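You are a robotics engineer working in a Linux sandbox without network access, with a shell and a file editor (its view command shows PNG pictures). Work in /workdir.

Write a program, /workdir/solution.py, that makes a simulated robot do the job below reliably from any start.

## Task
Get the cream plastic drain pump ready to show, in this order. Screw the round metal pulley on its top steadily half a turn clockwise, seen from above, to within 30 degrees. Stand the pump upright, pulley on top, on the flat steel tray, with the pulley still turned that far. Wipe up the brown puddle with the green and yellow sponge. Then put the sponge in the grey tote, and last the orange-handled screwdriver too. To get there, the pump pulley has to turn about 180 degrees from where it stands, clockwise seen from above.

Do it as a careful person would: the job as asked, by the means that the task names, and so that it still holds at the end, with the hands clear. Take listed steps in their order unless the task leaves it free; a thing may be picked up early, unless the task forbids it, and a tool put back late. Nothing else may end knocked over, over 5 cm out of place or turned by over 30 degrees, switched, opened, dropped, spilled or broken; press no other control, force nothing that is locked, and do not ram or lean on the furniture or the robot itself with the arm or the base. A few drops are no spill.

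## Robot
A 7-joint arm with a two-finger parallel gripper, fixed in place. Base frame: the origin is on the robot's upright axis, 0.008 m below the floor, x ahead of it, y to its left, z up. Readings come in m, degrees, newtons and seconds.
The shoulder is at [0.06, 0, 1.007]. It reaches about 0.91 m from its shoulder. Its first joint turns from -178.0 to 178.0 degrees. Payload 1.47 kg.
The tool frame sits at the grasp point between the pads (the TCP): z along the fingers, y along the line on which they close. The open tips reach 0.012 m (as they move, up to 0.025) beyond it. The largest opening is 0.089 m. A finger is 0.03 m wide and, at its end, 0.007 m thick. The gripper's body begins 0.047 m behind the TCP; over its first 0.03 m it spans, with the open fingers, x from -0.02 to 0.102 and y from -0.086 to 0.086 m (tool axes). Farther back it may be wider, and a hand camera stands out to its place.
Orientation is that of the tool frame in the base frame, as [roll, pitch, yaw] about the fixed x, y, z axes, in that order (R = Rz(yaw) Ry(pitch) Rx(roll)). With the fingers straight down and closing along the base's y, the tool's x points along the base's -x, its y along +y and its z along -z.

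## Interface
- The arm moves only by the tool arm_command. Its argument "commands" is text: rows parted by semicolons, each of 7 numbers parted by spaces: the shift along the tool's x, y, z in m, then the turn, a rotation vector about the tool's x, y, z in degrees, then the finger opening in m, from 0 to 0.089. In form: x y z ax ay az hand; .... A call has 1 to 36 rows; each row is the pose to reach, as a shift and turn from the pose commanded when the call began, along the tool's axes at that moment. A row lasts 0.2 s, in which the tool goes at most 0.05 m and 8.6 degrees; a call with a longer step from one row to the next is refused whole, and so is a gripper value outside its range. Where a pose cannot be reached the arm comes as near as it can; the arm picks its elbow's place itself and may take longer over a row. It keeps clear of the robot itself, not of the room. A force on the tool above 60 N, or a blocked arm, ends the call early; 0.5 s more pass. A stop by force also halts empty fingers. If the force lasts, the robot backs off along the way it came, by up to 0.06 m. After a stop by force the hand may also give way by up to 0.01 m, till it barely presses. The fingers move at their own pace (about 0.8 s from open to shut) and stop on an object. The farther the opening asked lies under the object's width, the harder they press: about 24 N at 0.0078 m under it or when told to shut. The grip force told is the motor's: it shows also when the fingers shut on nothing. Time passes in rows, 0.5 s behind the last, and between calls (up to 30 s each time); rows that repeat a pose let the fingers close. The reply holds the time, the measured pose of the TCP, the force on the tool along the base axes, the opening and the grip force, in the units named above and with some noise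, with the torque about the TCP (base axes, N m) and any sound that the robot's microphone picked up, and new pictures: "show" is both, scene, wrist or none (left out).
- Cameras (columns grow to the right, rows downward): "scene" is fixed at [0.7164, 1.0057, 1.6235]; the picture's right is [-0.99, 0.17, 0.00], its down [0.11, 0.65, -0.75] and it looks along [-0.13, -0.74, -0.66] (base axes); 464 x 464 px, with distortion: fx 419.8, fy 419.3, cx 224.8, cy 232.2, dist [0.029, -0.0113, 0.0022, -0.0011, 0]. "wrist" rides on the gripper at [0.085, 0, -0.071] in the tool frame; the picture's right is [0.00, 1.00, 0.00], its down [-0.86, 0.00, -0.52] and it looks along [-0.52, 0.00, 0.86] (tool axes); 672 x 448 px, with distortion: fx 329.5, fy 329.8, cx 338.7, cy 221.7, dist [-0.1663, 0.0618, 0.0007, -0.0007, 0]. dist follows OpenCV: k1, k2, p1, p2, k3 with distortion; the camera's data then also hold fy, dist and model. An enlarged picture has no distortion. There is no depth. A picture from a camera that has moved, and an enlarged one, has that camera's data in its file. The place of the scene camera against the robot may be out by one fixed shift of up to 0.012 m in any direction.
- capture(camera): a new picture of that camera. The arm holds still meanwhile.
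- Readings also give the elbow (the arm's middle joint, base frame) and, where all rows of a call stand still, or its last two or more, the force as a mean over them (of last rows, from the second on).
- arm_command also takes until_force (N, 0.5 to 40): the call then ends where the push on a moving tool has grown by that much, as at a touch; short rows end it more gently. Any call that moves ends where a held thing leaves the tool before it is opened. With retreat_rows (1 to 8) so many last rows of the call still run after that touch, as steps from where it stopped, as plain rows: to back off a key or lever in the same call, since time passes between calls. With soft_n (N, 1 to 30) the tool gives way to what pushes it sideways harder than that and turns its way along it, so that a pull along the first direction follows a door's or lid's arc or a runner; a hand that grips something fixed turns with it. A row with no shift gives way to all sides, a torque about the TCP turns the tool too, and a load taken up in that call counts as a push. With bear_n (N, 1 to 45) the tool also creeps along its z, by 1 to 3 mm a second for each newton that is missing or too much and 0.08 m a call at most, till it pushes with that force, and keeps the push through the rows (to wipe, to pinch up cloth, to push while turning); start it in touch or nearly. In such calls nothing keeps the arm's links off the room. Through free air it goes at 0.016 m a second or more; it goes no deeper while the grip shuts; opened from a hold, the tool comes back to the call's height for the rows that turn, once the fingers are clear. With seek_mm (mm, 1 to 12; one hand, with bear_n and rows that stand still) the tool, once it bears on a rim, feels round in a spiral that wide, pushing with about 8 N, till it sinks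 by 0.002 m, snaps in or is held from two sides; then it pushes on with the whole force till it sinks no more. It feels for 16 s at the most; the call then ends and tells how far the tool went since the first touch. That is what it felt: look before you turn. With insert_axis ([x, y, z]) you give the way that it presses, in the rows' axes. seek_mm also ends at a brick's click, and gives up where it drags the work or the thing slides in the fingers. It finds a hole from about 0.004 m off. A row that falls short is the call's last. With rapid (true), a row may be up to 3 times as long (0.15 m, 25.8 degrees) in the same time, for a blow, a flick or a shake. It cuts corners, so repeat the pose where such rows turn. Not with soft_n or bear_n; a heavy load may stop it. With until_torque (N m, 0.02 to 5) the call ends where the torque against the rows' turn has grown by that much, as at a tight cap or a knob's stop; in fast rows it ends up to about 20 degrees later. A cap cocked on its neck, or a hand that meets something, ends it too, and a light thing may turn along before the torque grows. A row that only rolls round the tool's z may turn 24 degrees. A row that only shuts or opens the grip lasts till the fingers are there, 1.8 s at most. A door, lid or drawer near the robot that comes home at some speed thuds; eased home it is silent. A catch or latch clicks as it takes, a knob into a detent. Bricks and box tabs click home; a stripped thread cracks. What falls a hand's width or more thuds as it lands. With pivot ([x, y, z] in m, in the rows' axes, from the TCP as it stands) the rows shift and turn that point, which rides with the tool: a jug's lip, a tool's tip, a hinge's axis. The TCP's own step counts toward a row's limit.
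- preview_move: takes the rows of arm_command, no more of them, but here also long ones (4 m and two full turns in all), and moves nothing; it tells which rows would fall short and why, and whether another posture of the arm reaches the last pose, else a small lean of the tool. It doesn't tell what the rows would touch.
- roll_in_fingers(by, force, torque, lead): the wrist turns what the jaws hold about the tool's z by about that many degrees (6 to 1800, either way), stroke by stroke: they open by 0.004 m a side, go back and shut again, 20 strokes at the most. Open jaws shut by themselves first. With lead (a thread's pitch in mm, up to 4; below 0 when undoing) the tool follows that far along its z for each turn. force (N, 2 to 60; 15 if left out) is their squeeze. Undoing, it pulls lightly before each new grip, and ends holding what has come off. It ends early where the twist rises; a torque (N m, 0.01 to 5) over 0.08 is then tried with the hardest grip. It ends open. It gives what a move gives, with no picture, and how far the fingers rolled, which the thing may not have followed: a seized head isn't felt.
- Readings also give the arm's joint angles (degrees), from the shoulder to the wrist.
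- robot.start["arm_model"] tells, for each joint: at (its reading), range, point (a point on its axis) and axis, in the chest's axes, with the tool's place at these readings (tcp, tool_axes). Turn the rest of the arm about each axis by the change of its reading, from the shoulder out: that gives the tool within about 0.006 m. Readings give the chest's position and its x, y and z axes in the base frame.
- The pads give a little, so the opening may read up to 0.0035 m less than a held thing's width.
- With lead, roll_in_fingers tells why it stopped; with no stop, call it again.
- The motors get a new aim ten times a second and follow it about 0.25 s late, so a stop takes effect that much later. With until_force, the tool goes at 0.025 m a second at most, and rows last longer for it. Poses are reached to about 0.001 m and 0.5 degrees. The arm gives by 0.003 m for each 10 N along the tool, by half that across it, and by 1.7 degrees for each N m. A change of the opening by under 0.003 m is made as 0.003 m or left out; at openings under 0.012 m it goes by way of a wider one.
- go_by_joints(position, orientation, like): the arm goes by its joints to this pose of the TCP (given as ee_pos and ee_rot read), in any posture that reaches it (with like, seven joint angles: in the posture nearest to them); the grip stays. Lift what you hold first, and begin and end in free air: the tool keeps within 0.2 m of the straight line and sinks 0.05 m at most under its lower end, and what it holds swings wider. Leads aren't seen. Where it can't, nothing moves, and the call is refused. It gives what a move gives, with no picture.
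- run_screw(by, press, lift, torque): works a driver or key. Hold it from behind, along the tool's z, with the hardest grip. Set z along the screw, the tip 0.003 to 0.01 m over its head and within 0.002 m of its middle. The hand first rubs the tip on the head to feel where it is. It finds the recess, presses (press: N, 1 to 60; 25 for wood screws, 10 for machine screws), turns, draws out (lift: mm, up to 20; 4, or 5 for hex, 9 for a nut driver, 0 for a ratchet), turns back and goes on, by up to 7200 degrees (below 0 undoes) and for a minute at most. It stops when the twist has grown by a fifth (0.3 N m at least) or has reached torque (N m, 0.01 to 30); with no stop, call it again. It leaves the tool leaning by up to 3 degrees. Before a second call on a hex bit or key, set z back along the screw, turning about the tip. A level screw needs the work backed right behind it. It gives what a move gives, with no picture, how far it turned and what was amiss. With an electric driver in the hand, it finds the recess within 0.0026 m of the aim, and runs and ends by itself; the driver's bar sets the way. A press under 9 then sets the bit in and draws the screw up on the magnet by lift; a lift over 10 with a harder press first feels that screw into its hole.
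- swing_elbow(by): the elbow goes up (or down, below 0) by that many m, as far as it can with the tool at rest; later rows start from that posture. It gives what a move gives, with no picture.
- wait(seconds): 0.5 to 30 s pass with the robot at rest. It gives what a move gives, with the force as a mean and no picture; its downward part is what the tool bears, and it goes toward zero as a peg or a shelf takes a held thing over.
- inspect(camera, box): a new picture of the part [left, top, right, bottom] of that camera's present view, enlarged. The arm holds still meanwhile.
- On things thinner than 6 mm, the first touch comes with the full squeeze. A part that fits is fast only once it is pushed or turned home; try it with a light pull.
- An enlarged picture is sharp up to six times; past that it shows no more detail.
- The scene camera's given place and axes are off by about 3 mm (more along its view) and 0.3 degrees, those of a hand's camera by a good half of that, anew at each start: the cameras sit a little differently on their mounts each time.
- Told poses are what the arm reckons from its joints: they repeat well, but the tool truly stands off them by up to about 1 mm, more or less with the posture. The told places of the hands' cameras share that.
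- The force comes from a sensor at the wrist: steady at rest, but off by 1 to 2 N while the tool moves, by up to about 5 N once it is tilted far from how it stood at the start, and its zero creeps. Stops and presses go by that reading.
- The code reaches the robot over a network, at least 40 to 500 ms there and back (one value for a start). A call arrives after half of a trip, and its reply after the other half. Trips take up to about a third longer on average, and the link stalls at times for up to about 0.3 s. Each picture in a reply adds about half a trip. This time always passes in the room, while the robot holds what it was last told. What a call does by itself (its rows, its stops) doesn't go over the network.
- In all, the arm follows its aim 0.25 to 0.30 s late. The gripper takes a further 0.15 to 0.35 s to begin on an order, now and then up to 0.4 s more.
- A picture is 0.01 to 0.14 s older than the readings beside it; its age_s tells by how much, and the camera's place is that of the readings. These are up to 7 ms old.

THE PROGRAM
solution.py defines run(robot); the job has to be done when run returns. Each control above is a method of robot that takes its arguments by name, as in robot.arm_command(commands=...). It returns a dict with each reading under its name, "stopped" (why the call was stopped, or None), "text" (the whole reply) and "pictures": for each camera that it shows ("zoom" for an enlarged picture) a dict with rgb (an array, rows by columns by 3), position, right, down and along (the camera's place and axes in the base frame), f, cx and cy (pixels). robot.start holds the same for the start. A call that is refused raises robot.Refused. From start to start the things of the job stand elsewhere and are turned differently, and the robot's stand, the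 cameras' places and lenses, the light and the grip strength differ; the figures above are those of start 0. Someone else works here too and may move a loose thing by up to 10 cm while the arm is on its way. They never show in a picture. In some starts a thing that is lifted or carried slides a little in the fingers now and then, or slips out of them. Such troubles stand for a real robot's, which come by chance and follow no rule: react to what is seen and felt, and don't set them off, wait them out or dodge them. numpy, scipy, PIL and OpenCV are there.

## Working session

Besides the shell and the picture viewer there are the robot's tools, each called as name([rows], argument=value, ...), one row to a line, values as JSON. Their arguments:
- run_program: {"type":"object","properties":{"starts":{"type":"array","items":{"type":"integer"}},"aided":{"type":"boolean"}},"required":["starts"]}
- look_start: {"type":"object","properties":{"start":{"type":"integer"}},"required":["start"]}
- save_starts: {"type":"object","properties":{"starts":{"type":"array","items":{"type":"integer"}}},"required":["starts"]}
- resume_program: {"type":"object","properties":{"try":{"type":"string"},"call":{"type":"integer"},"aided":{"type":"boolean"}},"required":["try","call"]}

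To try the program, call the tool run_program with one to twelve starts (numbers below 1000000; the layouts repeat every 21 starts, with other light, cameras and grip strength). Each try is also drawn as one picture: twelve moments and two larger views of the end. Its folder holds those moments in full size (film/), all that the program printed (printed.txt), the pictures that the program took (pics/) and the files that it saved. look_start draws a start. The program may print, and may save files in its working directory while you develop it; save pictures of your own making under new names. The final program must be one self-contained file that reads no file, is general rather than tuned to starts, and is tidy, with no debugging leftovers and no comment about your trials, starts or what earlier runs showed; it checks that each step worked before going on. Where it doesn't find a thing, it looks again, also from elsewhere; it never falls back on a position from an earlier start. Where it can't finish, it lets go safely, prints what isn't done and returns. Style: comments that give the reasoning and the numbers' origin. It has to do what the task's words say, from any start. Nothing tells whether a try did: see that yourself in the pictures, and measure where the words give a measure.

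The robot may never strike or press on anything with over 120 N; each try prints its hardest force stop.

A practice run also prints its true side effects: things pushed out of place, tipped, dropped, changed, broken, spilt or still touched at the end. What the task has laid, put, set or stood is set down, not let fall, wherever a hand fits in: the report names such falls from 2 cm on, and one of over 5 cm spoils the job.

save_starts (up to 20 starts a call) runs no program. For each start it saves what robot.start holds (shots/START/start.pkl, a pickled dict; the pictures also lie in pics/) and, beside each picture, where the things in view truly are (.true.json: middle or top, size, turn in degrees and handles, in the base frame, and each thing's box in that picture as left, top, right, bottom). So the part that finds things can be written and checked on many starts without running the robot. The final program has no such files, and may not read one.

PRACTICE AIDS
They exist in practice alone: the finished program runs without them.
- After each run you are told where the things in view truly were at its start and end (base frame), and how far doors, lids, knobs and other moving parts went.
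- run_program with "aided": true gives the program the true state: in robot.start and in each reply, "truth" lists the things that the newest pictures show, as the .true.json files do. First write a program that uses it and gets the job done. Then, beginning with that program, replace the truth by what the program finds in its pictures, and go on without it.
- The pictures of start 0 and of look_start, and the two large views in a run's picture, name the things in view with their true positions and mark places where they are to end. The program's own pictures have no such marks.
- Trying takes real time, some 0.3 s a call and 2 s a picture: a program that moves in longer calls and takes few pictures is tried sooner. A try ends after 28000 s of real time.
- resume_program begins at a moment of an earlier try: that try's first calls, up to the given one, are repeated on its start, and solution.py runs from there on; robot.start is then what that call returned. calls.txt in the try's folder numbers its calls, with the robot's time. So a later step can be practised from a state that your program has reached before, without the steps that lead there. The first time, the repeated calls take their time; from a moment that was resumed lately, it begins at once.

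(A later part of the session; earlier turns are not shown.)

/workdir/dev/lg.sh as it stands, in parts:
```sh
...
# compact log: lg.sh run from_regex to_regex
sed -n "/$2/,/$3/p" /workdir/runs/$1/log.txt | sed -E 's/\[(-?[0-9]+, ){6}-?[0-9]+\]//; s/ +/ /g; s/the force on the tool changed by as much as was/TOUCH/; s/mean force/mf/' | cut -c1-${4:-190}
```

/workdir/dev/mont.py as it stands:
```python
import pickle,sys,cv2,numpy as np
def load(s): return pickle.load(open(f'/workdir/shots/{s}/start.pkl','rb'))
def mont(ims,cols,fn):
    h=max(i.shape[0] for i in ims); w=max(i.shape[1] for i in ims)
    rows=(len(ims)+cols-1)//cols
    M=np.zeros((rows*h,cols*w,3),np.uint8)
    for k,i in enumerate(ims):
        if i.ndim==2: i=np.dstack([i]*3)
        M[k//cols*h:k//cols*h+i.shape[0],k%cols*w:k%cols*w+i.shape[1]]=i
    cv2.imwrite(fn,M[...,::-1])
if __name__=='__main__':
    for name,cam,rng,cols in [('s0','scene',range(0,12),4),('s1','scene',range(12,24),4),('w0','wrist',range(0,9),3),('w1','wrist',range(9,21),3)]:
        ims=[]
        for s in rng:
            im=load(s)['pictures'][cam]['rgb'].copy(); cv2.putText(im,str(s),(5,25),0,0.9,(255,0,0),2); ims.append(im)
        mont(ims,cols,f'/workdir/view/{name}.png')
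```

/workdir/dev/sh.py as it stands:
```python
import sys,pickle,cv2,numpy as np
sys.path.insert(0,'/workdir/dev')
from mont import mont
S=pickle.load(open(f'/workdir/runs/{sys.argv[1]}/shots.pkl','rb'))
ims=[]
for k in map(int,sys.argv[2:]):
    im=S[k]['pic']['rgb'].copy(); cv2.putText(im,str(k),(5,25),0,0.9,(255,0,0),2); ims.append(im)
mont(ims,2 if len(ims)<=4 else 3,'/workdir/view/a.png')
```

```bash
cd /workdir; for s in 1 15 19; do echo "== $s"; grep -v "t=" runs/012_start$s/log.txt | cut -c1-130 | awk '{$1=$1};1' | sed 's/ true .*//' | tr '\n' '|' | cut -c1-5200; echo; done
```

```text
== 1
FOUND #6 pulley ([0.8471, 0.1527], 2, 0.6, '')|FOUND #6 tray ([0.6601, 0.0471], 91, 0.62, '')|FOUND #6 tote ([0.7649, -0.3193], 160, 0.52, '')|FOUND #6 screwdriver ([0.5437, 0.5461], 73, 0.62, '')|FOUND #6 sponge ([0.5497, 0.2932], 92, 1.0, [0.046, 0.032])|FOUND #6 puddle ([0.706, 0.3228], 133, 1.0, [0.05, 0.044])|FOUND #8 tray ([0.6616, 0.047], 91, 0.7, '')|FEEL 0 -0.0028 0.7572|Done: find the things.|FOUND #9 pulley ([0.8502, 0.1541], 13, 0.7, '')|TURN 0.0 0.0 94.0|MOVED? pulley [0. 0.] 0.83|MOVED? pulley [0. 0.] 0.75|TURN 59.831364456563904 -53.7 88.0|TURN 119.96272891312782 -113.0 88.0|TURN 179.6940933696917 -172.3 88.0|FOUND #13 pulley ([0.8485, 0.1539], 8, 0.73, '')|bolts -7 0.97237515|TURN 172.6940933696917 -172.3 88.0|Done: turn the pulley.|FOUND #16 tray ([0.663, 0.0463], 92, 0.69, '')|FOUND #17 pulley ([0.8484, 0.1542], 15, 0.73, '')|CARRY 25 [0.66295804 0.04633915]|MOVED? pulley [0. 0.] 0.84|MOVED? pulley [0. 0.] 0.81|MISSED #21 tray ([0.6618, 0.0466], 91, 0.38, '')|FOUND #21 tray ([0.6618, 0.0466], 91, 0.38, '')|FOUND #22 pulley ([0.6634, 0.0472], 7, 0.74, '')|FEEL 0 -0.0011 0.8921|FOUND #23 pulley ([0.6639, 0.0464], 5, 0.74, '')|bolts 0 0.97463727|TURN 172.6940933696917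 -172.5 88.0|Done: stand the pump on the tray.|FOUND #26 tote ([0.7674, -0.3195], 160, 0.56, '')|FOUND #27 puddle ([0.7061, 0.3243], 130, 1.0, [0.051, 0.045])|FOUND #29 screwdriver ([0.544, 0.5446], 70, 0.82, '')|FOUND #30 sponge ([0.5492, 0.2941], 91, 1.0, [0.047, 0.032])|PICK 30 0 60.34907124310587|MOVED? sponge [ 0. -3.] 0.99|MOVED? sponge [0. 0.] 0.95|LIFT [0.079 0.014 0.163] 0.042 0.042|WIPE 4.255132350737767 [[0.719, 0.274], [0.674, 0.364], [0.694, 0.375], [0.74, 0.285], [0.694, 0.375], [0.674, 0.364], [0.719,|LEFT 0 6489|Done: wipe up the puddle.|PLACE [ 0.83190556 -0.31795861] 8.078975819222876 0.029113951541499317|FOUND #36 tote ([0.7681, -0.3196], 160, 0.58, '')|FOUND #37 sponge ([0.8319, -0.3154], 166, 1.0, [0.048, 0.033])|Done: put the sponge in the tote.|FOUND #39 tote ([0.768, -0.3198], 160, 0.58, '')|FOUND #41 screwdriver ([0.5441, 0.5449], 70, 0.83, '')|PICK 5 0 0.0145 21.81763890379355 PLACE [ 0.68933739 -0.31627529] 17.626271686281513 0.03977548712450553|MOVED? screwdriver [ 0. -6.] 0.82|MOVED? screwdriver [ -3. -15.] 0.67|FOUND #45 tote ([0.768, -0.3196], 160, 0.58, '')|FOUND #47 screwdriver ([0.544, 0.5449], 70, 0.82, '')|PICK 5 0 0.0145 21.752609958861797 PLACE [ 0.68929364 -0.31608916] 17.626999044660238 0.03977377948142096|MOVED? screwdriver [ 0. -6.] 0.81|MOVED? screwdriver [ -3. -18.] 0.67|FOUND #51 tote ([0.7681, -0.3199], 160, 0.58, '')|FOUND #53 screwdriver ([0.5441, 0.5448], 70, 0.82, '')|PICK 5 0 0.0145 21.81680044099153 PLACE [ 0.6894386 -0.31641612] 17.623291303822185 0.039780741179681|MOVED? screwdriver [ 0. -6.] 0.81|MOVED? screwdriver [ -3. -18.] 0.68|FOUND #57 tote ([0.768, -0.3196], 160, 0.58, '')|FOUND #59 screwdriver ([0.5441, 0.5447], 70, 0.83, '')|PICK 5 0 0.0145 21.751831843242286 PLACE [ 0.68930688 -0.31602795] 17.62893340338732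 0.0397708118991497|MOVED? screwdriver [ 0. -3.] 0.8|MOVED? screwdriver [ -3. -15.] 0.67|FOUND #63 tote ([0.7681, -0.3198], 160, 0.58, '')|FOUND #65 screwdriver ([0.5443, 0.5446], 70, 0.83, '')|PICK 5 0 0.0145 21.908011656132828 PLACE [ 0.68940283 -0.31630127] 17.628251911866784 0.03977287782718473|MOVED? screwdriver [ 0. -3.] 0.81|MOVED? screwdriver [ -3. -15.] 0.67|FOUND #69 tote ([0.7679, -0.3197], 160, 0.58, '')|FOUND #71 screwdriver ([0.544, 0.5444], 70, 0.83, '')|PICK 5 0 0.0145 21.972479933583145 PLACE [ 0.68920397 -0.31620007] 17.624557673316275 0.03977728278150314|MOVED? screwdriver [ 0. -3.] 0.81|MOVED? screwdriver [ -3. -18.] 0.68|FOUND #75 tote ([0.768, -0.3197], 160, 0.58, '')|FOUND #77 screwdriver ([0.5442, 0.5447], 70, 0.83, '')|PICK 5 0 0.0145 21.98312427622767 PLACE [ 0.68929817 -0.31625192] 17.62381790852703 0.03977893788889641|MOVED? screwdriver [ 0. -3.] 0.81|MOVED? screwdriver [ -3. -15.] 0.67|FOUND #81 tote ([0.7679, -0.3199], 160, 0.59, '')|FOUND #83 screwdriver ([0.544, 0.5445], 70, 0.83, '')|PICK 5 0 0.0145 21.875815624186913 PLACE [ 0.68922982 -0.31633872] 17.627403338779516 0.03977345234531618|MOVED? screwdriver [ 0. -3.] 0.81|MOVED? screwdriver [ -3. -15.] 0.67|FOUND #87 tote ([0.7678, -0.3197], 160, 0.58, '')|FOUND #89 screwdriver ([0.5441, 0.5449], 70, 0.83, '')|PICK 5 0 0.0145 21.80989543278082 PLACE [ 0.68910301 -0.31616968] 17.625894525371734 0.03977475474601048|MOVED? screwdriver [ 0. -6.] 0.79|MOVED? screwdriver [ -3. -15.] 0.67|Stopped: the screwdriver is not in the tote. Not done: put the screwdriver in the tote; check that the pump still stands on the tr|

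== 15
FOUND #6 pulley ([0.8912, 0.0933], 4, 0.6, '')|FOUND #6 tray ([0.6621, 0.012], 86, 0.62, '')|FOUND #6 tote ([0.8318, -0.3218], 176, 0.54, '')|FOUND #6 screwdriver ([0.6334, 0.452], 52, 0.6, '')|FOUND #6 sponge ([0.6499, 0.2738], 125, 0.98, [0.047, 0.031])|FOUND #6 puddle ([0.7771, 0.2894], 115, 1.0, [0.048, 0.045])|FOUND #8 tray ([0.6633, 0.01], 87, 0.73, '')|FEEL 0 0.0001 0.7601|Done: find the things.|FOUND #9 pulley ([0.8885, 0.0927], -2, 0.74, '')|TURN 0.0 0.0 86.0|MOVED? pulley [-3. 0.] 0.81|MOVED? pulley [-3. 0.] 0.68|TURN 59.883486563274346 -50.5 77.0|TURN 120.1669731265487 -111.6 76.0|TURN 180.35045968982305 -170.9 74.0|FOUND #13 pulley ([0.8897, 0.0968], -1, 0.75, '')|bolts -11 0.9594193|TURN 169.35045968982305 -170.9 74.0|MOVED? pulley [0. 0.] 0.84|MOVED? pulley [0. 0.] 0.76|TURN 180.1333707632441 -177.7 71.0|FOUND #17 pulley ([0.8893, 0.0997], 4, 0.75, '')|bolts -3 0.9836522|TURN 177.1333707632441 -177.7 71.0|Done: turn the pulley.|FOUND #20 tray ([0.6633, 0.0103], 86, 0.71, '')|FOUND #21 pulley ([0.8893, 0.1002], 1, 0.77, '')|CARRY 35 [0.66333741 0.01032174]|MOVED? pulley [0. 0.] 0.79|MOVED? pulley [0. 0.] 0.71|FOUND #25 tray ([0.6631, 0.0135], 87, 0.49, '')|FOUND #26 pulley ([0.664, 0.0135], 2, 0.7, '')|FEEL 0 -0.0007 0.8954|FOUND #27 pulley ([0.6643, 0.0132], -2, 0.74, '')|bolts 2 0.9661171|TURN 179.1333707632441 -178.0 73.0|Done: stand the pump on the tray.|FOUND #30 tote ([0.8314, -0.3214], 176, 0.59, '')|FOUND #31 puddle ([0.7728, 0.2879], 117, 1.0, [0.048, 0.043])|FOUND #33 screwdriver ([0.631, 0.4495], 48, 0.81, '')|FOUND #34 sponge ([0.6487, 0.2729], 124, 1.0, [0.048, 0.033])|PICK 30 0 80.58209504272122|MOVED? sponge [ 3. -6.] 0.98|MOVED? sponge [ 0. -3.] 0.99|LIFT [0.061 0.007 0.163] 0.061 0.061|WIPE 3.498903240377615 [[0.779, 0.241], [0.745, 0.325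], [0.765, 0.333], [0.799, 0.249], [0.765, 0.333], [0.745, 0.325], [0.779,|LEFT 0 6758|Done: wipe up the puddle.|PLACE [ 0.77528649 -0.37192446] 15.144543890670917 0.02397743402247149|FOUND #40 tote ([0.8315, -0.3213], 176, 0.58, '')|FOUND #41 sponge ([0.7821, -0.3729], 137, 1.0, [0.049, 0.033])|Done: put the sponge in the tote.|FOUND #43 tote ([0.8315, -0.3214], 176, 0.58, '')|FOUND #45 screwdriver ([0.6312, 0.4504], 49, 0.77, '')|PICK 35 0 0.014500000000000004 10.841449792237285 PLACE [ 0.84801189 -0.29926417] 1.8228644239034395 0.023376798059285053|MOVED? screwdriver [ 0. -3.] 0.95|MOVED? screwdriver [ 0. -3.] 0.67|LIFT [ 0.074 -0.153 0.17 ] 0.201 0.132|The screwdriver has slipped out of the fingers.|FOUND #49 tote ([0.8314, -0.3211], 176, 0.58, '')|MISSED #51 screwdriver ([0.7972, 0.2051], 83, 0.33, '')|FOUND #53 screwdriver ([0.8998, 0.2503], 106, 0.6, '')|FOUND #55 screwdriver ([0.8976, 0.2506], 101, 0.76, '')|DRAW 0.007 5 -50 0.0008680261959432085 79.09225853076481 Found(xy=array([0.78256613, 0.26998035]), yaw=100.57873724856003, scor|MOVED? screwdriver [-12. 0.] 0.67|MOVED? screwdriver [-24. 84.] 0.6|FOUND #59 tote ([0.8317, -0.3215], 176, 0.58, '')|FOUND #61 screwdriver ([0.9119, 0.258], 129, 0.6, '')|DRAW 0.007 20 35 0.004872613033659041 72.27609985601975 Found(xy=array([0.78793576, 0.27276414]), yaw=129.17536989406534, score|MOVED? screwdriver [ 0. -6.] 0.75|MOVED? screwdriver [-51. 57.] 0.56|FOUND #65 tote ([0.8317, -0.3213], 176, 0.58, '')|FOUND #67 screwdriver ([0.9175, 0.2627], 141, 0.61, '')|DRAW 0.007 25 30 0.006133959646775126 59.81349046308617 Found(xy=array([0.86651129, 0.26746535]), yaw=171.36723548316775, score|MOVED? screwdriver [ 3. -6.] 0.78|MOVED? screwdriver [ 0. -3.] 0.59|FOUND #71 tote ([0.8315, -0.3214], 176, 0.59, '')|FOUND #73 screwdriver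 ([0.8685, 0.2661], 168, 0.5, '')|PICK 45 0 0.014500000000000004 29.987119968859588 PLACE [ 0.87855254 -0.29355909] 7.110256193398698 0.019149429071331006|MOVED? screwdriver [ 3. -3.] 0.84|MOVED? screwdriver [ 3. -3.] 0.69|LIFT [-0.155 0.016 0.171] 0.102 0.094|FOUND #77 tote ([0.8268, -0.32], 176, 0.59, '')|FOUND #79 screwdriver ([0.8822, -0.2942], 166, 0.66, '')|Done: put the screwdriver in the tote.|FOUND #80 pulley ([0.6643, 0.0137], 0, 0.72, '')|Done: check that the pump still stands on the tray.|

== 19
FOUND #6 pulley ([0.8101, 0.3008], 9, 0.59, '')|FOUND #6 tray ([0.628, 0.1837], 81, 0.69, '')|FOUND #6 tote ([0.829, -0.1845], -1, 0.52, '')|FOUND #6 screwdriver ([0.5448, 0.7434], 226, 0.64, '')|FOUND #6 sponge ([0.5096, 0.5061], 142, 1.0, [0.047, 0.031])|FOUND #6 puddle ([0.6604, 0.4682], 124, 1.0, [0.051, 0.044])|FOUND #8 tray ([0.6278, 0.1819], 80, 0.72, '')|FEEL 0 -0.0001 0.7719|Done: find the things.|FOUND #9 pulley ([0.8112, 0.3013], 4, 0.74, '')|TURN 0.0 0.0 97.0|MOVED? pulley [0. 0.] 0.82|MOVED? pulley [0. 0.] 0.75|TURN 59.95747942195726 -55.0 92.0|TURN 120.11495884391454 -113.4 90.0|TURN 179.8724382658718 -172.7 90.0|FOUND #13 pulley ([0.8113, 0.3019], 1, 0.77, '')|bolts -7 0.9632349|TURN 172.8724382658718 -172.7 90.0|Done: turn the pulley.|FOUND #16 tray ([0.6278, 0.1822], 80, 0.65, '')|FOUND #17 pulley ([0.8111, 0.3016], 0, 0.77, '')|CARRY 30 [0.62780681 0.18224278]|MOVED? pulley [0. 0.] 0.7|MOVED? pulley [0. 0.] 0.7|FOUND #21 tray ([0.6297, 0.1819], 79, 0.44, '')|FOUND #22 pulley ([0.628, 0.1829], 2, 0.8, '')|FEEL 0 -0.0012 0.9067|FOUND #23 pulley ([0.6282, 0.1832], 13, 0.8, '')|bolts 1 0.90177816|TURN 173.8724382658718 -173.0 90.0|Done: stand the pump on the tray.|FOUND #26 tote ([0.8301, -0.1839], -1, 0.54, '')|FOUND #27 puddle ([0.6603, 0.4662], 133,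 1.0, [0.051, 0.045])|FOUND #29 screwdriver ([0.5407, 0.7402], 227, 0.82, '')|FOUND #30 sponge ([0.5091, 0.5058], 142, 1.0, [0.048, 0.033])|PICK 30 0 86.04568358004724|MOVED? sponge [0. 0.] 0.97|MOVED? sponge [0. 0.] 0.97|LIFT [ 0.064 -0.03 0.163] 0.078 0.078|WIPE 3.683932232572033 [[0.68, 0.423], [0.622, 0.497], [0.641, 0.511], [0.698, 0.437], [0.641, 0.511], [0.622, 0.497], [0.68, 0|LEFT 0 6424|Done: wipe up the puddle.|PLACE [ 0.76916901 -0.22927338] 35.51269529909945 0.028102126001892724|FOUND #36 tote ([0.8303, -0.1839], -1, 0.54, '')|FOUND #37 sponge ([0.7698, -0.2298], 126, 1.0, [0.049, 0.032])|Done: put the sponge in the tote.|FOUND #39 tote ([0.8301, -0.184], -1, 0.54, '')|FOUND #41 screwdriver ([0.5404, 0.7404], 227, 0.77, '')|PICK 55 5 0.012543148383282285 9.562111630566278 PLACE [ 0.92066078 -0.17004791] 2.2616911171659524 0.029123349399506854|MOVED? screwdriver [3. 0.] 0.85|MOVED? screwdriver [3. 3.] 0.67|LIFT [ 0.03 -0.168 0.17 ] 0.29 0.212|FOUND #45 tote ([0.8301, -0.1839], -1, 0.53, '')|FOUND #47 screwdriver ([0.5402, 0.74], 228, 0.82, '')|PICK 55 5 0.012543148383282285 8.801733532285198 PLACE [ 0.92064238 -0.16985089] 2.263464364875432 0.029203027707424008|MOVED? screwdriver [3. 0.] 0.85|MOVED? screwdriver [3. 3.] 0.67|LIFT [ 0.03 -0.168 0.17 ] 0.287 0.211|FOUND #51 tote ([0.8294, -0.184], -1, 0.54, '')|FOUND #53 screwdriver ([0.5409, 0.7397], 228, 0.8, '')|PICK 55 5 0.012543148383282285 8.620669229241798 PLACE [ 0.91987004 -0.1698269 ] 2.2776282795716725 0.02886099002379724|MOVED? screwdriver [3. 0.] 0.85|MOVED? screwdriver [3. 3.] 0.69|LIFT [ 0.029 -0.168 0.17 ] 0.287 0.21|FOUND #57 tote ([0.8291, -0.1838], -1, 0.54, '')|FOUND #59 screwdriver ([0.5426, 0.7407], 229, 0.78, '')|PICK 55 10 0.010196015074289109 8.229327527536725 PLACE [ 0.91956885 -0.1695806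 ] 2.2810717564270533 0.028836496590960846|MOVED? screwdriver [0. 0.] 0.85|MOVED? screwdriver [3. 3.] 0.67|LIFT [ 0.028 -0.166 0.168] 0.274 0.205|FOUND #63 tote ([0.8288, -0.1838], -1, 0.54, '')|FOUND #65 screwdriver ([0.541, 0.7385], 228, 0.81, '')|PICK 55 0 0.014499999999999997 9.003479603042251 PLACE [ 0.91929926 -0.16959018] 2.2824713671916186 0.02871073098673996|MOVED? screwdriver [3. 0.] 0.86|MOVED? screwdriver [3. 3.] 0.69|LIFT [ 0.03 -0.17 0.172] 0.294 0.211|FOUND #69 tote ([0.8288, -0.1837], -1, 0.53, '')|FOUND #71 screwdriver ([0.5417, 0.7405], 228, 0.76, '')|PICK 55 5 0.012543148383282285 9.133632476549792 PLACE [ 0.91932564 -0.16951365] 2.2797833552609745 0.028753913982474955|MOVED? screwdriver [3. 0.] 0.86|MOVED? screwdriver [3. 3.] 0.68|LIFT [ 0.029 -0.168 0.17 ] 0.288 0.211|FOUND #75 tote ([0.8273, -0.1834], -1, 0.54, '')|FOUND #77 screwdriver ([0.5412, 0.7416], 229, 0.8, '')|PICK 55 10 0.010196015074289109 8.465770373350551 PLACE [ 0.92520661 -0.17660259] 1.903148449929006 0.028467755615367768|MOVED? screwdriver [3. 0.] 0.85|MOVED? screwdriver [3. 3.] 0.69|LIFT [ 0.029 -0.166 0.168] 0.276 0.206|FOUND #81 tote ([0.8243, -0.1824], 0, 0.57, '')|FOUND #83 screwdriver ([0.5416, 0.7425], 230, 0.77, '')|PICK 55 10 0.010196015074289109 7.346048706966485 PLACE [ 0.92219687 -0.16776073] 2.4161145822930905 0.02846138407783322|MOVED? screwdriver [3. 0.] 0.84|MOVED? screwdriver [3. 3.] 0.67|LIFT [ 0.028 -0.166 0.168] 0.272 0.206|FOUND #87 tote ([0.8132, -0.182], 1, 0.55, '')|FOUND #89 screwdriver ([0.9189, -0.171], 167, 0.61, '')|Done: put the screwdriver in the tote.|FOUND #90 pulley ([0.6282, 0.1833], 1, 0.77, '')|Done: check that the pump still stands on the tray.|
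```

```bash
cd /workdir && for s in 1 12 15 17 19 20; do echo "== $s"; grep -E "UNFOLD|fell short" runs/012_start$s/log.txt | sed -E 's/ F .* w / /; s/ +/ /g' | cut -c1-150 | head -14; done
```

```text
== 1
 t=3.2 [0.3135 0.396 1.2571] err [-0.2 0.4 0.1] 0.2 0.0888 0.0 [54, -27, 2, 114, 2, 52, -1] UNFOLD
 t=189.7 [ 0.5124 -0.2567 1.1047] err [ 0.1 -0.2 -0.5] 0.2 0.0888 0.1 [-29, -14, -1, 120, 0, 44, 0] UNFOLD
== 12
 t=3.3 [0.3493 0.3703 1.2572] err [ 0. -0.1 0.2] 0.2 0.0888 0.1 [50, -28, 1, 114, 1, 52, 0] UNFOLD
 t=176.2 [ 0.4493 -0.3451 1.1137] err [ 0.6 0.3 -0.2] 0.2 0.0888 0.1 [-40, -14, -1, 119, 0, 45, 1] UNFOLD
== 15
 t=3.6 [0.4322 0.2861 1.2566] err [-0.5 -0.2 -0.4] 0.2 0.0888 0.1 [38, -28, 0, 114, 0, 51, 0] UNFOLD
 t=449.9 [ 0.8779 -0.2921 0.8091] err [0. 0. 0.] 0.0 0.0304 28.2 [-20, 80, 0, 36, 14, 19, -20] fell short
 t=453.6 [ 0.858 -0.2887 0.8369] err [0. 0. 0.] 0.0 0.0576 0.1 [-21, 67, 2, 55, 16, 14, -22] fell short
== 17
 t=2.3 [-0.0387 0.4589 1.2573] err [ 0.4 -0.5 0.3] 0.3 0.0889 0.1 [99, -28, 2, 114, 2, 51, -2] UNFOLD
== 19
 t=3.2 [0.3014 0.4035 1.2579] err [0.1 0.2 0.9] 0.1 0.0888 0.0 [57, -27, 1, 114, 1, 52, -1] UNFOLD
 t=797.1 [ 0.9225 -0.1748 0.8332] err [0. 0. 0.] 0.0 0.0319 23.9 [-12, 79, -2, 41, -9, 3, 11] fell short
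 t=799.6 [ 0.9217 -0.1762 0.9452] err [0. 0. 0.] 0.0 0.0319 24.0 [-13, 65, 3, 47, -13, 13, 11] fell short
== 20
 t=3.7 [0.5284 0.04 1.2565] err [ 0.2 -0.6 -0.5] 0.2 0.0888 0.1 [5, -27, 0, 114, 0, 52, 0] UNFOLD
```

```bash
cd /workdir && sed -n '/FOUND #41 screw/,/FOUND #45/p' runs/012_start19/log.txt | sed -E 's/ +/ /g; s/the force on the tool changed by as much as was/TOUCH/' | cut -c1-200; echo ...; sed -n '/FOUND #71 screw/,$p' runs/012_start19/log.txt | sed -E 's/ +/ /g; s/the force on the tool changed by as much as was/TOUCH/' | grep -E "\[ ?0\.[89]" | cut -c1-200; echo == 15; sed -n '/FOUND #45 screw/,$p' runs/012_start15/log.txt | sed -E 's/ +/ /g; s/the force on the tool changed by as much as was/TOUCH/' | grep -v "w 0.088" | cut -c1-200
```

```text
 FOUND #41 screwdriver ([0.5404, 0.7404], 227, 0.77, '') true [[0.545, 0.744, 0.784]] -135.0
 PICK 55 5 0.012543148383282285 9.562111630566278 PLACE [ 0.92066078 -0.17004791] 2.2616911171659524 0.029123349399506854
 t=310.6 [0.5148 0.7057 0.9689] err [ 1.4 -0.1 -1. ] 0.2 F [0.0, 1.1, -0.2] T [-0.08, -0.03, -0.07] w 0.0888 0.0 [76, 55, -27, 67, 37, 9, -8] 
 t=312.6 [0.5145 0.7063 0.8692] err [ 1.1 0.5 -1.2] 0.1 F [0.3, 1.1, -0.1] T [-0.08, 0.01, -0.04] w 0.0888 0.0 [72, 64, -19, 65, 42, -1, -15] 
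 MOVED? screwdriver [3. 0.] 0.85
 t=317.1 [0.5373 0.7346 0.7986] err [ 0.7 0.1 -1.1] 0.1 F [0.3, 1.2, -0.2] T [-0.08, 0.0, -0.05] w 0.0547 0.1 [68, 88, -29, 34, 37, 8, 2] 
 MOVED? screwdriver [3. 3.] 0.67
 t=319.8 [0.5372 0.7346 0.7988] err [ 0.6 0.1 -0.9] 0.1 F [0.3, 1.1, 0.0] T [-0.04, -0.01, -0.03] w 0.0331 24.1 [68, 88, -29, 34, 37, 8, 2] 
 LIFT [ 0.03 -0.168 0.17 ] 0.29 0.212
 t=323.3 [0.5667 0.5666 0.9675] err [ 0.6 -0.2 -2.4] 0.1 F [0.4, 1.3, -1.0] T [-0.08, -0.01, -0.06] w 0.0331 24.4 [49, 35, 6, 93, 46, -5, -41] 
 t=331.1 [ 0.9141 -0.1689 0.9677] err [ 0.2 -0.5 -2.2] 0.1 F [-1.3, 0.6, -1.2] T [-0.07, -0.18, -0.03] w 0.0331 23.8 [2, 63, -26, 51, 40, 16, -18] 
 t=337.6 [ 0.921 -0.1655 0.8666] err [0. 0. 0.] 0.0 F [-1.2, 1.0, -1.4] T [-0.1, -0.19, -0.07] w 0.0331 24.4 [0, 75, -20, 44, 44, 6, -24] stopped in row 29: the arm was blocked (forearm on something o
 t=340.5 [ 0.9204 -0.1674 0.9683] err [-0.6 -1.9 -1.6] 0.3 F [-1.1, 0.9, -1.5] T [-0.1, -0.2, -0.07] w 0.0331 24.1 [2, 65, -25, 48, 41, 14, -19] 
 t=348.7 [0.5386 0.7338 0.9704] err [ 2. -0.7 0.5] 0.3 F [0.6, 1.4, -0.8] T [-0.1, 0.02, -0.04] w 0.0331 23.7 [70, 65, -26, 47, 28, 17, 2] 
 t=356.3 [0.5373 0.7339 0.805 ] err [ 0.7 -0.6 1.3] 0.3 F [0.0, 1.1, -0.5] T [-0.1, -0.01, -0.06] w 0.0329 23.8 [67, 85, -24, 37, 31, 7, 3] 
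 t=358.4 [0.5376 0.7337 0.799 ] err [ 1. -0.8 -0. ] 0.4 F [0.6, 1.4, 0.0] T [-0.08, 0.01, -0.02] w 0.0329 23.6 [67, 86, -25, 36, 31, 7, 4] stopped in row 5: TOUCH asked; th
 t=359.8 [0.5375 0.7337 0.799 ] err [ 0.9 -0.8 -0. ] 0.4 F [0.2, 1.1, 0.0] T [-0.1, 0.0, -0.05] w 0.0552 0.0 [67, 86, -25, 36, 31, 7, 4] 
 t=361.8 [0.5248 0.7174 0.8381] err [ 1.1 -1.2 -0.2] 0.4 F [0.3, 1.2, 0.2] T [-0.11, 0.02, -0.04] w 0.0552 0.0 [70, 71, -18, 57, 33, 0, -6] 
 t=364.0 [0.526 0.7168 0.9697] err [ 2.3 -1.8 -0.2] 0.5 F [0.3, 1.0, 0.3] T [-0.13, 0.05, -0.03] w 0.0552 0.0 [73, 58, -25, 60, 30, 12, -2] 
 t=371.1 [ 0.7049 -0.2167 1.2203] err [ 0.7 -1.1 0.4] 0.4 F [-0.3, -0.1, -0.5] T [-0.02, -0.08, 0.02] w 0.0888 0.1 [16, 26, -52, 64, 27, 64, -12] 
 t=373.2 [ 0.733 -0.1009 1.2193] err [ 0.9 -2. -0.6] 0.5 F [-0.8, 0.1, -0.4] T [-0.04, -0.13, 0.01] w 0.0888 0.0 [26, 25, -51, 64, 26, 64, -12] 
 FOUND #45 tote ([0.8301, -0.1839], -1, 0.53, '') true [0.83, -0.185, 0.774] 179.0
...
 PICK 55 5 0.012543148383282285 9.133632476549792 PLACE [ 0.91932564 -0.16951365] 2.2797833552609745 0.028753913982474955
 t=713.2 [ 0.9126 -0.1683 0.9694] err [ 0. -0.4 -0.5] 0.3 F [-1.4, 0.5, -1.1] T [-0.07, -0.17, 0.0] w 0.0331 24.2 [-11, 59, 0, 54, -10, 12, 10] 
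 t=721.1 [ 0.9206 -0.1669 0.8355] err [0. 0. 0.] 0.0 F [-1.0, 0.6, -1.2] T [-0.07, -0.15, -0.03] w 0.0329 23.9 [-10, 77, -4, 45, -9, 1, 12] stopped in row 33: the arm was blocked (forearm on something
 t=723.6 [ 0.9203 -0.1669 0.9695] err [-0.3 0. -0.4] 0.1 F [-0.8, 0.6, -1.2] T [-0.07, -0.13, -0.03] w 0.0329 24.4 [-11, 61, 0, 52, -8, 10, 10] 
 FOUND #75 tote ([0.8273, -0.1834], -1, 0.54, '') true [0.828, -0.184, 0.774] 180.0
 PICK 55 10 0.010196015074289109 8.465770373350551 PLACE [ 0.92520661 -0.17660259] 1.903148449929006 0.028467755615367768
 t=789.9 [ 0.9177 -0.1754 0.9688] err [ 0.1 -0.6 -1.1] 0.3 F [-0.8, 0.5, -1.5] T [-0.08, -0.17, -0.03] w 0.0319 24.3 [-13, 62, 2, 49, -10, 14, 9] 
 t=797.1 [ 0.9225 -0.1748 0.8332] err [0. 0. 0.] 0.0 F [-1.1, 1.0, -0.9] T [-0.1, -0.17, -0.06] w 0.0319 23.9 [-12, 79, -2, 41, -9, 3, 11] fell short
 t=799.6 [ 0.9217 -0.1762 0.9452] err [0. 0. 0.] 0.0 F [-0.9, 0.8, -1.2] T [-0.1, -0.17, -0.05] w 0.0319 24.0 [-13, 65, 3, 47, -13, 13, 11] fell short
 t=800.8 [ 0.9215 -0.1767 0.9705] err [-0.2 -0.5 0.6] 0.0 F [-0.7, 1.0, -1.5] T [-0.11, -0.18, -0.06] w 0.0319 23.7 [-14, 63, 4, 46, -12, 16, 10] 
 t=816.6 [0.539 0.7339 0.8064] err [ 0.9 -0. 0.6] 0.2 F [0.6, 1.1, -0.8] T [-0.09, 0.02, 0.03] w 0.0319 23.9 [54, 82, 4, 38, -20, 4, 29] 
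 FOUND #81 tote ([0.8243, -0.1824], 0, 0.57, '') true [0.825, -0.184, 0.774] 180.0
 t=844.0 [0.4681 0.7108 0.9894] err [ 1.8 -0.4 -0.5] 0.3 F [0.9, 0.8, 0.0] T [-0.11, 0.09, 0.07] w 0.0888 0.0 [51, 52, 18, 53, -20, 40, 9] 
 PICK 55 10 0.010196015074289109 7.346048706966485 PLACE [ 0.92219687 -0.16776073] 2.4161145822930905 0.02846138407783322
 t=857.2 [0.5395 0.7346 0.8016] err [ 0.8 -0.1 -0.2] 0.1 F [0.4, 1.1, 0.3] T [-0.14, 0.05, 0.01] w 0.0319 23.8 [54, 84, 6, 36, -19, 5, 25] 
 t=860.5 [0.5674 0.5689 0.9696] err [ 0.5 -0.1 -0.3] 0.1 F [0.9, 1.4, -0.8] T [-0.12, 0.04, 0.03] w 0.0319 24.2 [26, 38, 22, 95, -28, -5, 22] 
 t=867.6 [ 0.9148 -0.1664 0.9685] err [ 0.2 -0.4 -1.4] 0.2 F [-0.6, 0.8, -1.2] T [-0.1, -0.12, -0.06] w 0.0319 24.1 [-15, 60, 7, 52, -22, 14, 17] 
 t=874.9 [ 0.9166 -0.1658 0.8167] err [2. 0.2 6.6] 0.4 F [-0.7, 0.4, -1.2] T [-0.06, -0.13, 0.0] w 0.0319 23.5 [-13, 78, 0, 44, -21, 3, 21] 
 t=877.0 [ 0.9149 -0.1665 0.8061] err [ 0.3 -0.5 0. ] 0.6 F [1.4, -0.5, 2.0] T [-0.09, -0.18, -0.01] w 0.0319 23.7 [-12, 79, 0, 44, -21, 1, 21] stopped in row 5: TOUCH asked; th
 t=878.6 [ 0.9149 -0.1665 0.806 ] err [ 0.3 -0.5 -0.1] 0.1 F [-0.5, 0.7, -0.3] T [-0.08, -0.08, -0.04] w 0.0523 0.1 [-13, 79, 0, 44, -21, 2, 21] 
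 t=880.2 [ 0.8947 -0.161 0.8449] err [ 0. 0.2 -0.5] 0.1 F [-0.8, 0.2, -0.7] T [-0.06, -0.15, 0.02] w 0.0523 0.1 [-11, 66, -4, 62, -22, -3, 25] 
 t=882.4 [ 0.8947 -0.1622 0.969 ] err [ 0. -1. -0.9] 0.1 F [-0.9, 0.9, -0.7] T [-0.1, -0.15, -0.04] w 0.0523 0.1 [-14, 53, 4, 64, -21, 8, 19] 
 FOUND #87 tote ([0.8132, -0.182], 1, 0.55, '') true [0.814, -0.183, 0.774] -179.0
 t=892.5 [ 0.8528 -0.2032 0.9888] err [-0.3 -1.4 -1.1] 0.2 F [0.2, 0.5, -0.8] T [-0.09, -0.04, -0.02] w 0.0888 0.1 [-21, 52, 13, 52, -15, 41, 6] 
 t=894.7 [ 0.8711 -0.1111 0.9901] err [ 0.2 -0.8 0.2] 0.1 F [-0.1, 0.2, -0.6] T [-0.04, -0.06, 0.01] w 0.0888 0.0 [-15, 52, 14, 52, -15, 41, 6] 
 FOUND #89 screwdriver ([0.9189, -0.171], 167, 0.61, '') true [[0.925, -0.172, 0.788]] 165.0
== 15
 FOUND #45 screwdriver ([0.6312, 0.4504], 49, 0.77, '') true [[0.626, 0.44, 0.773]] 50.0
 PICK 35 0 0.014500000000000004 10.841449792237285 PLACE [ 0.84801189 -0.29926417] 1.8228644239034395 0.023376798059285053
 MOVED? screwdriver [ 0. -3.] 0.95
 t=297.1 [0.6271 0.4451 0.7868] err [ 0.6 0.1 -1.5] 0.4 F [0.0, -0.2, 0.0] T [0.06, 0.01, 0.01] w 0.058 0.0 [38, 47, 2, 94, 34, 6, -42] 
 MOVED? screwdriver [ 0. -3.] 0.67
 t=298.7 [0.6274 0.4447 0.7871] err [ 0.9 -0.3 -1.2] 0.4 F [0.2, -0.9, 0.3] T [0.07, 0.01, 0.0] w 0.0332 27.6 [38, 46, 2, 94, 34, 6, -42] 
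 LIFT [ 0.074 -0.153 0.17 ] 0.201 0.132
 t=302.2 [0.7018 0.2921 0.9567] err [ 0.9 -0.6 -1.1] 0.2 F [0.3, -0.5, 0.4] T [0.07, 0.05, 0.04] w 0.0 22.9 [23, 28, -2, 93, 32, 31, -51] stopped in row 13: the held thing left the tool; the commanded
The screwdriver has slipped out of the fingers.
 FOUND #49 tote ([0.8314, -0.3211], 176, 0.58, '') true [0.826, -0.323, 0.762] 176.0
 MISSED #51 screwdriver ([0.7972, 0.2051], 83, 0.33, '') true [[0.895, 0.24, 0.778]] 98.0
 FOUND #53 screwdriver ([0.8998, 0.2503], 106, 0.6, '') true [[0.895, 0.24, 0.778]] 98.0
 FOUND #55 screwdriver ([0.8976, 0.2506], 101, 0.76, '') true [[0.895, 0.24, 0.778]] 98.0
 DRAW 0.007 5 -50 0.0008680261959432085 79.09225853076481 Found(xy=array([0.78256613, 0.26998035]), yaw=100.57873724856003, score=1.0, points=None, half=None)
 MOVED? screwdriver [-12. 0.] 0.67
 t=341.4 [0.8658 0.3219 0.7895] err [ 1.1 -0.3 -0.7] 0.2 F [-0.4, -0.9, 2.1] T [0.03, 0.02, 0.01] w 0.0212 0.1 [23, 81, -4, 41, -8, 9, -71] 
 MOVED? screwdriver [-24. 84.] 0.6
 t=343.4 [0.8323 0.3122 0.8626] err [ 0.6 0.2 -1.4] 0.2 F [0.1, -0.5, 0.1] T [0.07, 0.02, 0.06] w 0.0216 0.1 [25, 59, -6, 69, -10, 2, -69] 
 t=345.2 [0.8324 0.3117 0.9567] err [ 0.7 -0.3 -1.4] 0.2 F [0.0, -0.3, 0.6] T [0.03, 0.08, 0.04] w 0.0216 0.0 [25, 50, -4, 69, -7, 11, -73] 
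 FOUND #59 tote ([0.8317, -0.3215], 176, 0.58, '') true [0.826, -0.323, 0.762] 176.0
 FOUND #61 screwdriver ([0.9119, 0.258], 129, 0.6, '') true [[0.913, 0.248, 0.777]] 126.0
 DRAW 0.007 20 35 0.004872613033659041 72.27609985601975 Found(xy=array([0.78793576, 0.27276414]), yaw=129.17536989406534, score=1.0, points=None, half=None)
 MOVED? screwdriver [ 0. -6.] 0.75
 t=371.3 [0.8545 0.3071 0.793 ] err [ 0.5 -0.7 -0.3] 0.3 F [-0.1, -0.4, 1.5] T [0.05, 0.07, 0.03] w 0.0224 0.1 [33, 81, -31, 37, 24, 28, 78] 
 MOVED? screwdriver [-51. 57.] 0.56
 t=373.2 [0.8258 0.3044 0.871 ] err [ 0.3 0. -2. ] 0.3 F [0.3, 0.2, 0.2] T [0.02, 0.07, -0.01] w 0.0224 0.1 [41, 63, -32, 61, 25, 24, 73] 
 t=374.8 [0.8262 0.304 0.9568] err [ 0.7 -0.4 -1.3] 0.3 F [0.2, -0.2, 0.0] T [0.04, 0.05, 0.03] w 0.0224 0.1 [41, 57, -34, 57, 23, 34, 74] 
 FOUND #65 tote ([0.8317, -0.3213], 176, 0.58, '') true [0.826, -0.323, 0.762] 176.0
 FOUND #67 screwdriver ([0.9175, 0.2627], 141, 0.61, '') true [[0.92, 0.255, 0.777]] 140.0
 DRAW 0.007 25 30 0.006133959646775126 59.81349046308617 Found(xy=array([0.86651129, 0.26746535]), yaw=171.36723548316775, score=1.0, points=None, half=None)
 MOVED? screwdriver [ 3. -6.] 0.78
 t=397.5 [0.8508 0.3022 0.7931] err [ 0.5 0.2 -0.6] 0.1 F [-0.3, -0.4, 1.0] T [0.06, 0.03, 0.04] w 0.0216 0.0 [34, 79, -30, 40, 26, 28, 63] 
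 MOVED? screwdriver [ 0. -3.] 0.59
 t=398.9 [0.8506 0.3023 0.7926] err [ 0.3 0.3 -1.1] 0.2 F [-0.3, -0.4, 0.3] T [0.05, 0.01, 0.03] w 0.006 27.6 [34, 79, -30, 40, 26, 29, 63] 
 t=401.7 [0.7898 0.2674 0.7982] err [ 1.1 -0.4 -0.5] 0.3 F [0.0, -0.6, -0.4] T [0.06, 0.07, 0.03] w 0.006 26.9 [17, 55, 5, 76, 35, 15, 3] 
 t=402.9 [0.7896 0.2682 0.7928] err [ 0.9 0.4 -0.9] 0.4 F [0.0, 0.0, -0.4] T [0.02, 0.07, 0.0] w 0.006 27.3 [17, 56, 5, 76, 35, 15, 2] 
 t=404.2 [0.7895 0.2683 0.793 ] err [ 0.8 0.5 -0.7] 0.2 F [0.1, -0.3, 0.3] T [0.06, 0.04, 0.02] w 0.022 0.1 [17, 56, 5, 76, 35, 14, 2] 
 t=405.6 [0.7774 0.2574 0.8366] err [ 0.9 -0.8 -1.7] 0.2 F [0.2, -0.1, 0.1] T [0.05, 0.03, 0.02] w 0.022 0.1 [16, 48, 4, 83, 35, 16, 3] 
 t=407.4 [0.7772 0.2583 0.9578] err [ 0.7 0.1 -0.3] 0.2 F [0.0, -0.4, 0.8] T [0.04, 0.05, 0.02] w 0.022 0.1 [20, 38, -2, 80, 29, 28, 12] 
 FOUND #71 tote ([0.8315, -0.3214], 176, 0.59, '') true [0.826, -0.323, 0.762] 176.0
 FOUND #73 screwdriver ([0.8685, 0.2661], 168, 0.5, '') true [[0.872, 0.261, 0.775]] 165.0
 PICK 45 0 0.014500000000000004 29.987119968859588 PLACE [ 0.87855254 -0.29355909] 7.110256193398698 0.019149429071331006
 MOVED? screwdriver [ 3. -3.] 0.84
 t=431.7 [0.863 0.2681 0.7873] err [ 1.1 0.6 -0.3] 0.2 F [0.2, -0.7, 0.3] T [0.1, 0.07, 0.08] w 0.0576 0.0 [33, 82, -34, 37, 2, 29, 49] 
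 MOVED? screwdriver [ 3. -3.] 0.69
 t=433.4 [0.8632 0.2685 0.7878] err [1.3 1. 0.2] 0.4 F [0.6, -0.4, 2.7] T [0.14, 0.17, 0.07] w 0.0312 27.9 [33, 82, -34, 37, 2, 29, 49] 
 LIFT [-0.155 0.016 0.171] 0.102 0.094
 t=436.4 [0.7082 0.2826 0.9571] err [ 1.3 -0.4 -1. ] 0.3 F [0.0, -0.2, 0.0] T [0.06, 0.07, 0.03] w 0.0312 27.5 [69, 38, -50, 98, -7, 21, 52] 
 t=442.5 [ 0.8733 -0.2902 0.9565] err [ 3.2 1.2 -1.6] 0.1 F [0.0, -0.2, -0.3] T [0.05, 0.04, 0.03] w 0.0312 28.0 [-19, 64, -3, 41, 14, 31, -16] 
 t=449.9 [ 0.8779 -0.2921 0.8091] err [0. 0. 0.] 0.0 F [-0.1, -0.2, -0.1] T [0.05, 0.05, 0.03] w 0.0304 28.2 [-20, 80, 0, 36, 14, 19, -20] fell short
 t=451.4 [ 0.8782 -0.2922 0.8091] err [ 0.3 -0.1 0. ] 0.0 F [0.3, -0.5, 1.0] T [0.1, 0.14, 0.06] w 0.0576 0.0 [-20, 80, 0, 36, 14, 19, -19] 
 t=453.6 [ 0.858 -0.2887 0.8369] err [0. 0. 0.] 0.0 F [0.2, -0.2, 0.6] T [0.06, 0.09, 0.03] w 0.0576 0.1 [-21, 67, 2, 55, 16, 14, -22] fell short
 t=455.7 [ 0.8573 -0.2887 0.9581] err [-0.7 0. 0. ] 0.1 F [0.0, -0.3, 0.3] T [0.07, 0.02, 0.04] w 0.0576 0.1 [-19, 56, -3, 53, 17, 26, -19] 
 FOUND #77 tote ([0.8268, -0.32], 176, 0.59, '') true [0.822, -0.321, 0.762] 176.0
 FOUND #79 screwdriver ([0.8822, -0.2942], 166, 0.66, '') true [[0.883, -0.297, 0.778]] 164.0
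Done: put the screwdriver in the tote.
 FOUND #80 pulley ([0.6643, 0.0137], 0, 0.72, '') true [[0.661, 0.011, 0.886]] None
Done: check that the pump still stands on the tray.
```

```bash
cd /workdir && python3 dev/sh.py 012_start15 55 57 63 73 && cp view/a.png view/b.png && python3 dev/sh.py 012_start1 42 43
```

```text
(no output)
```

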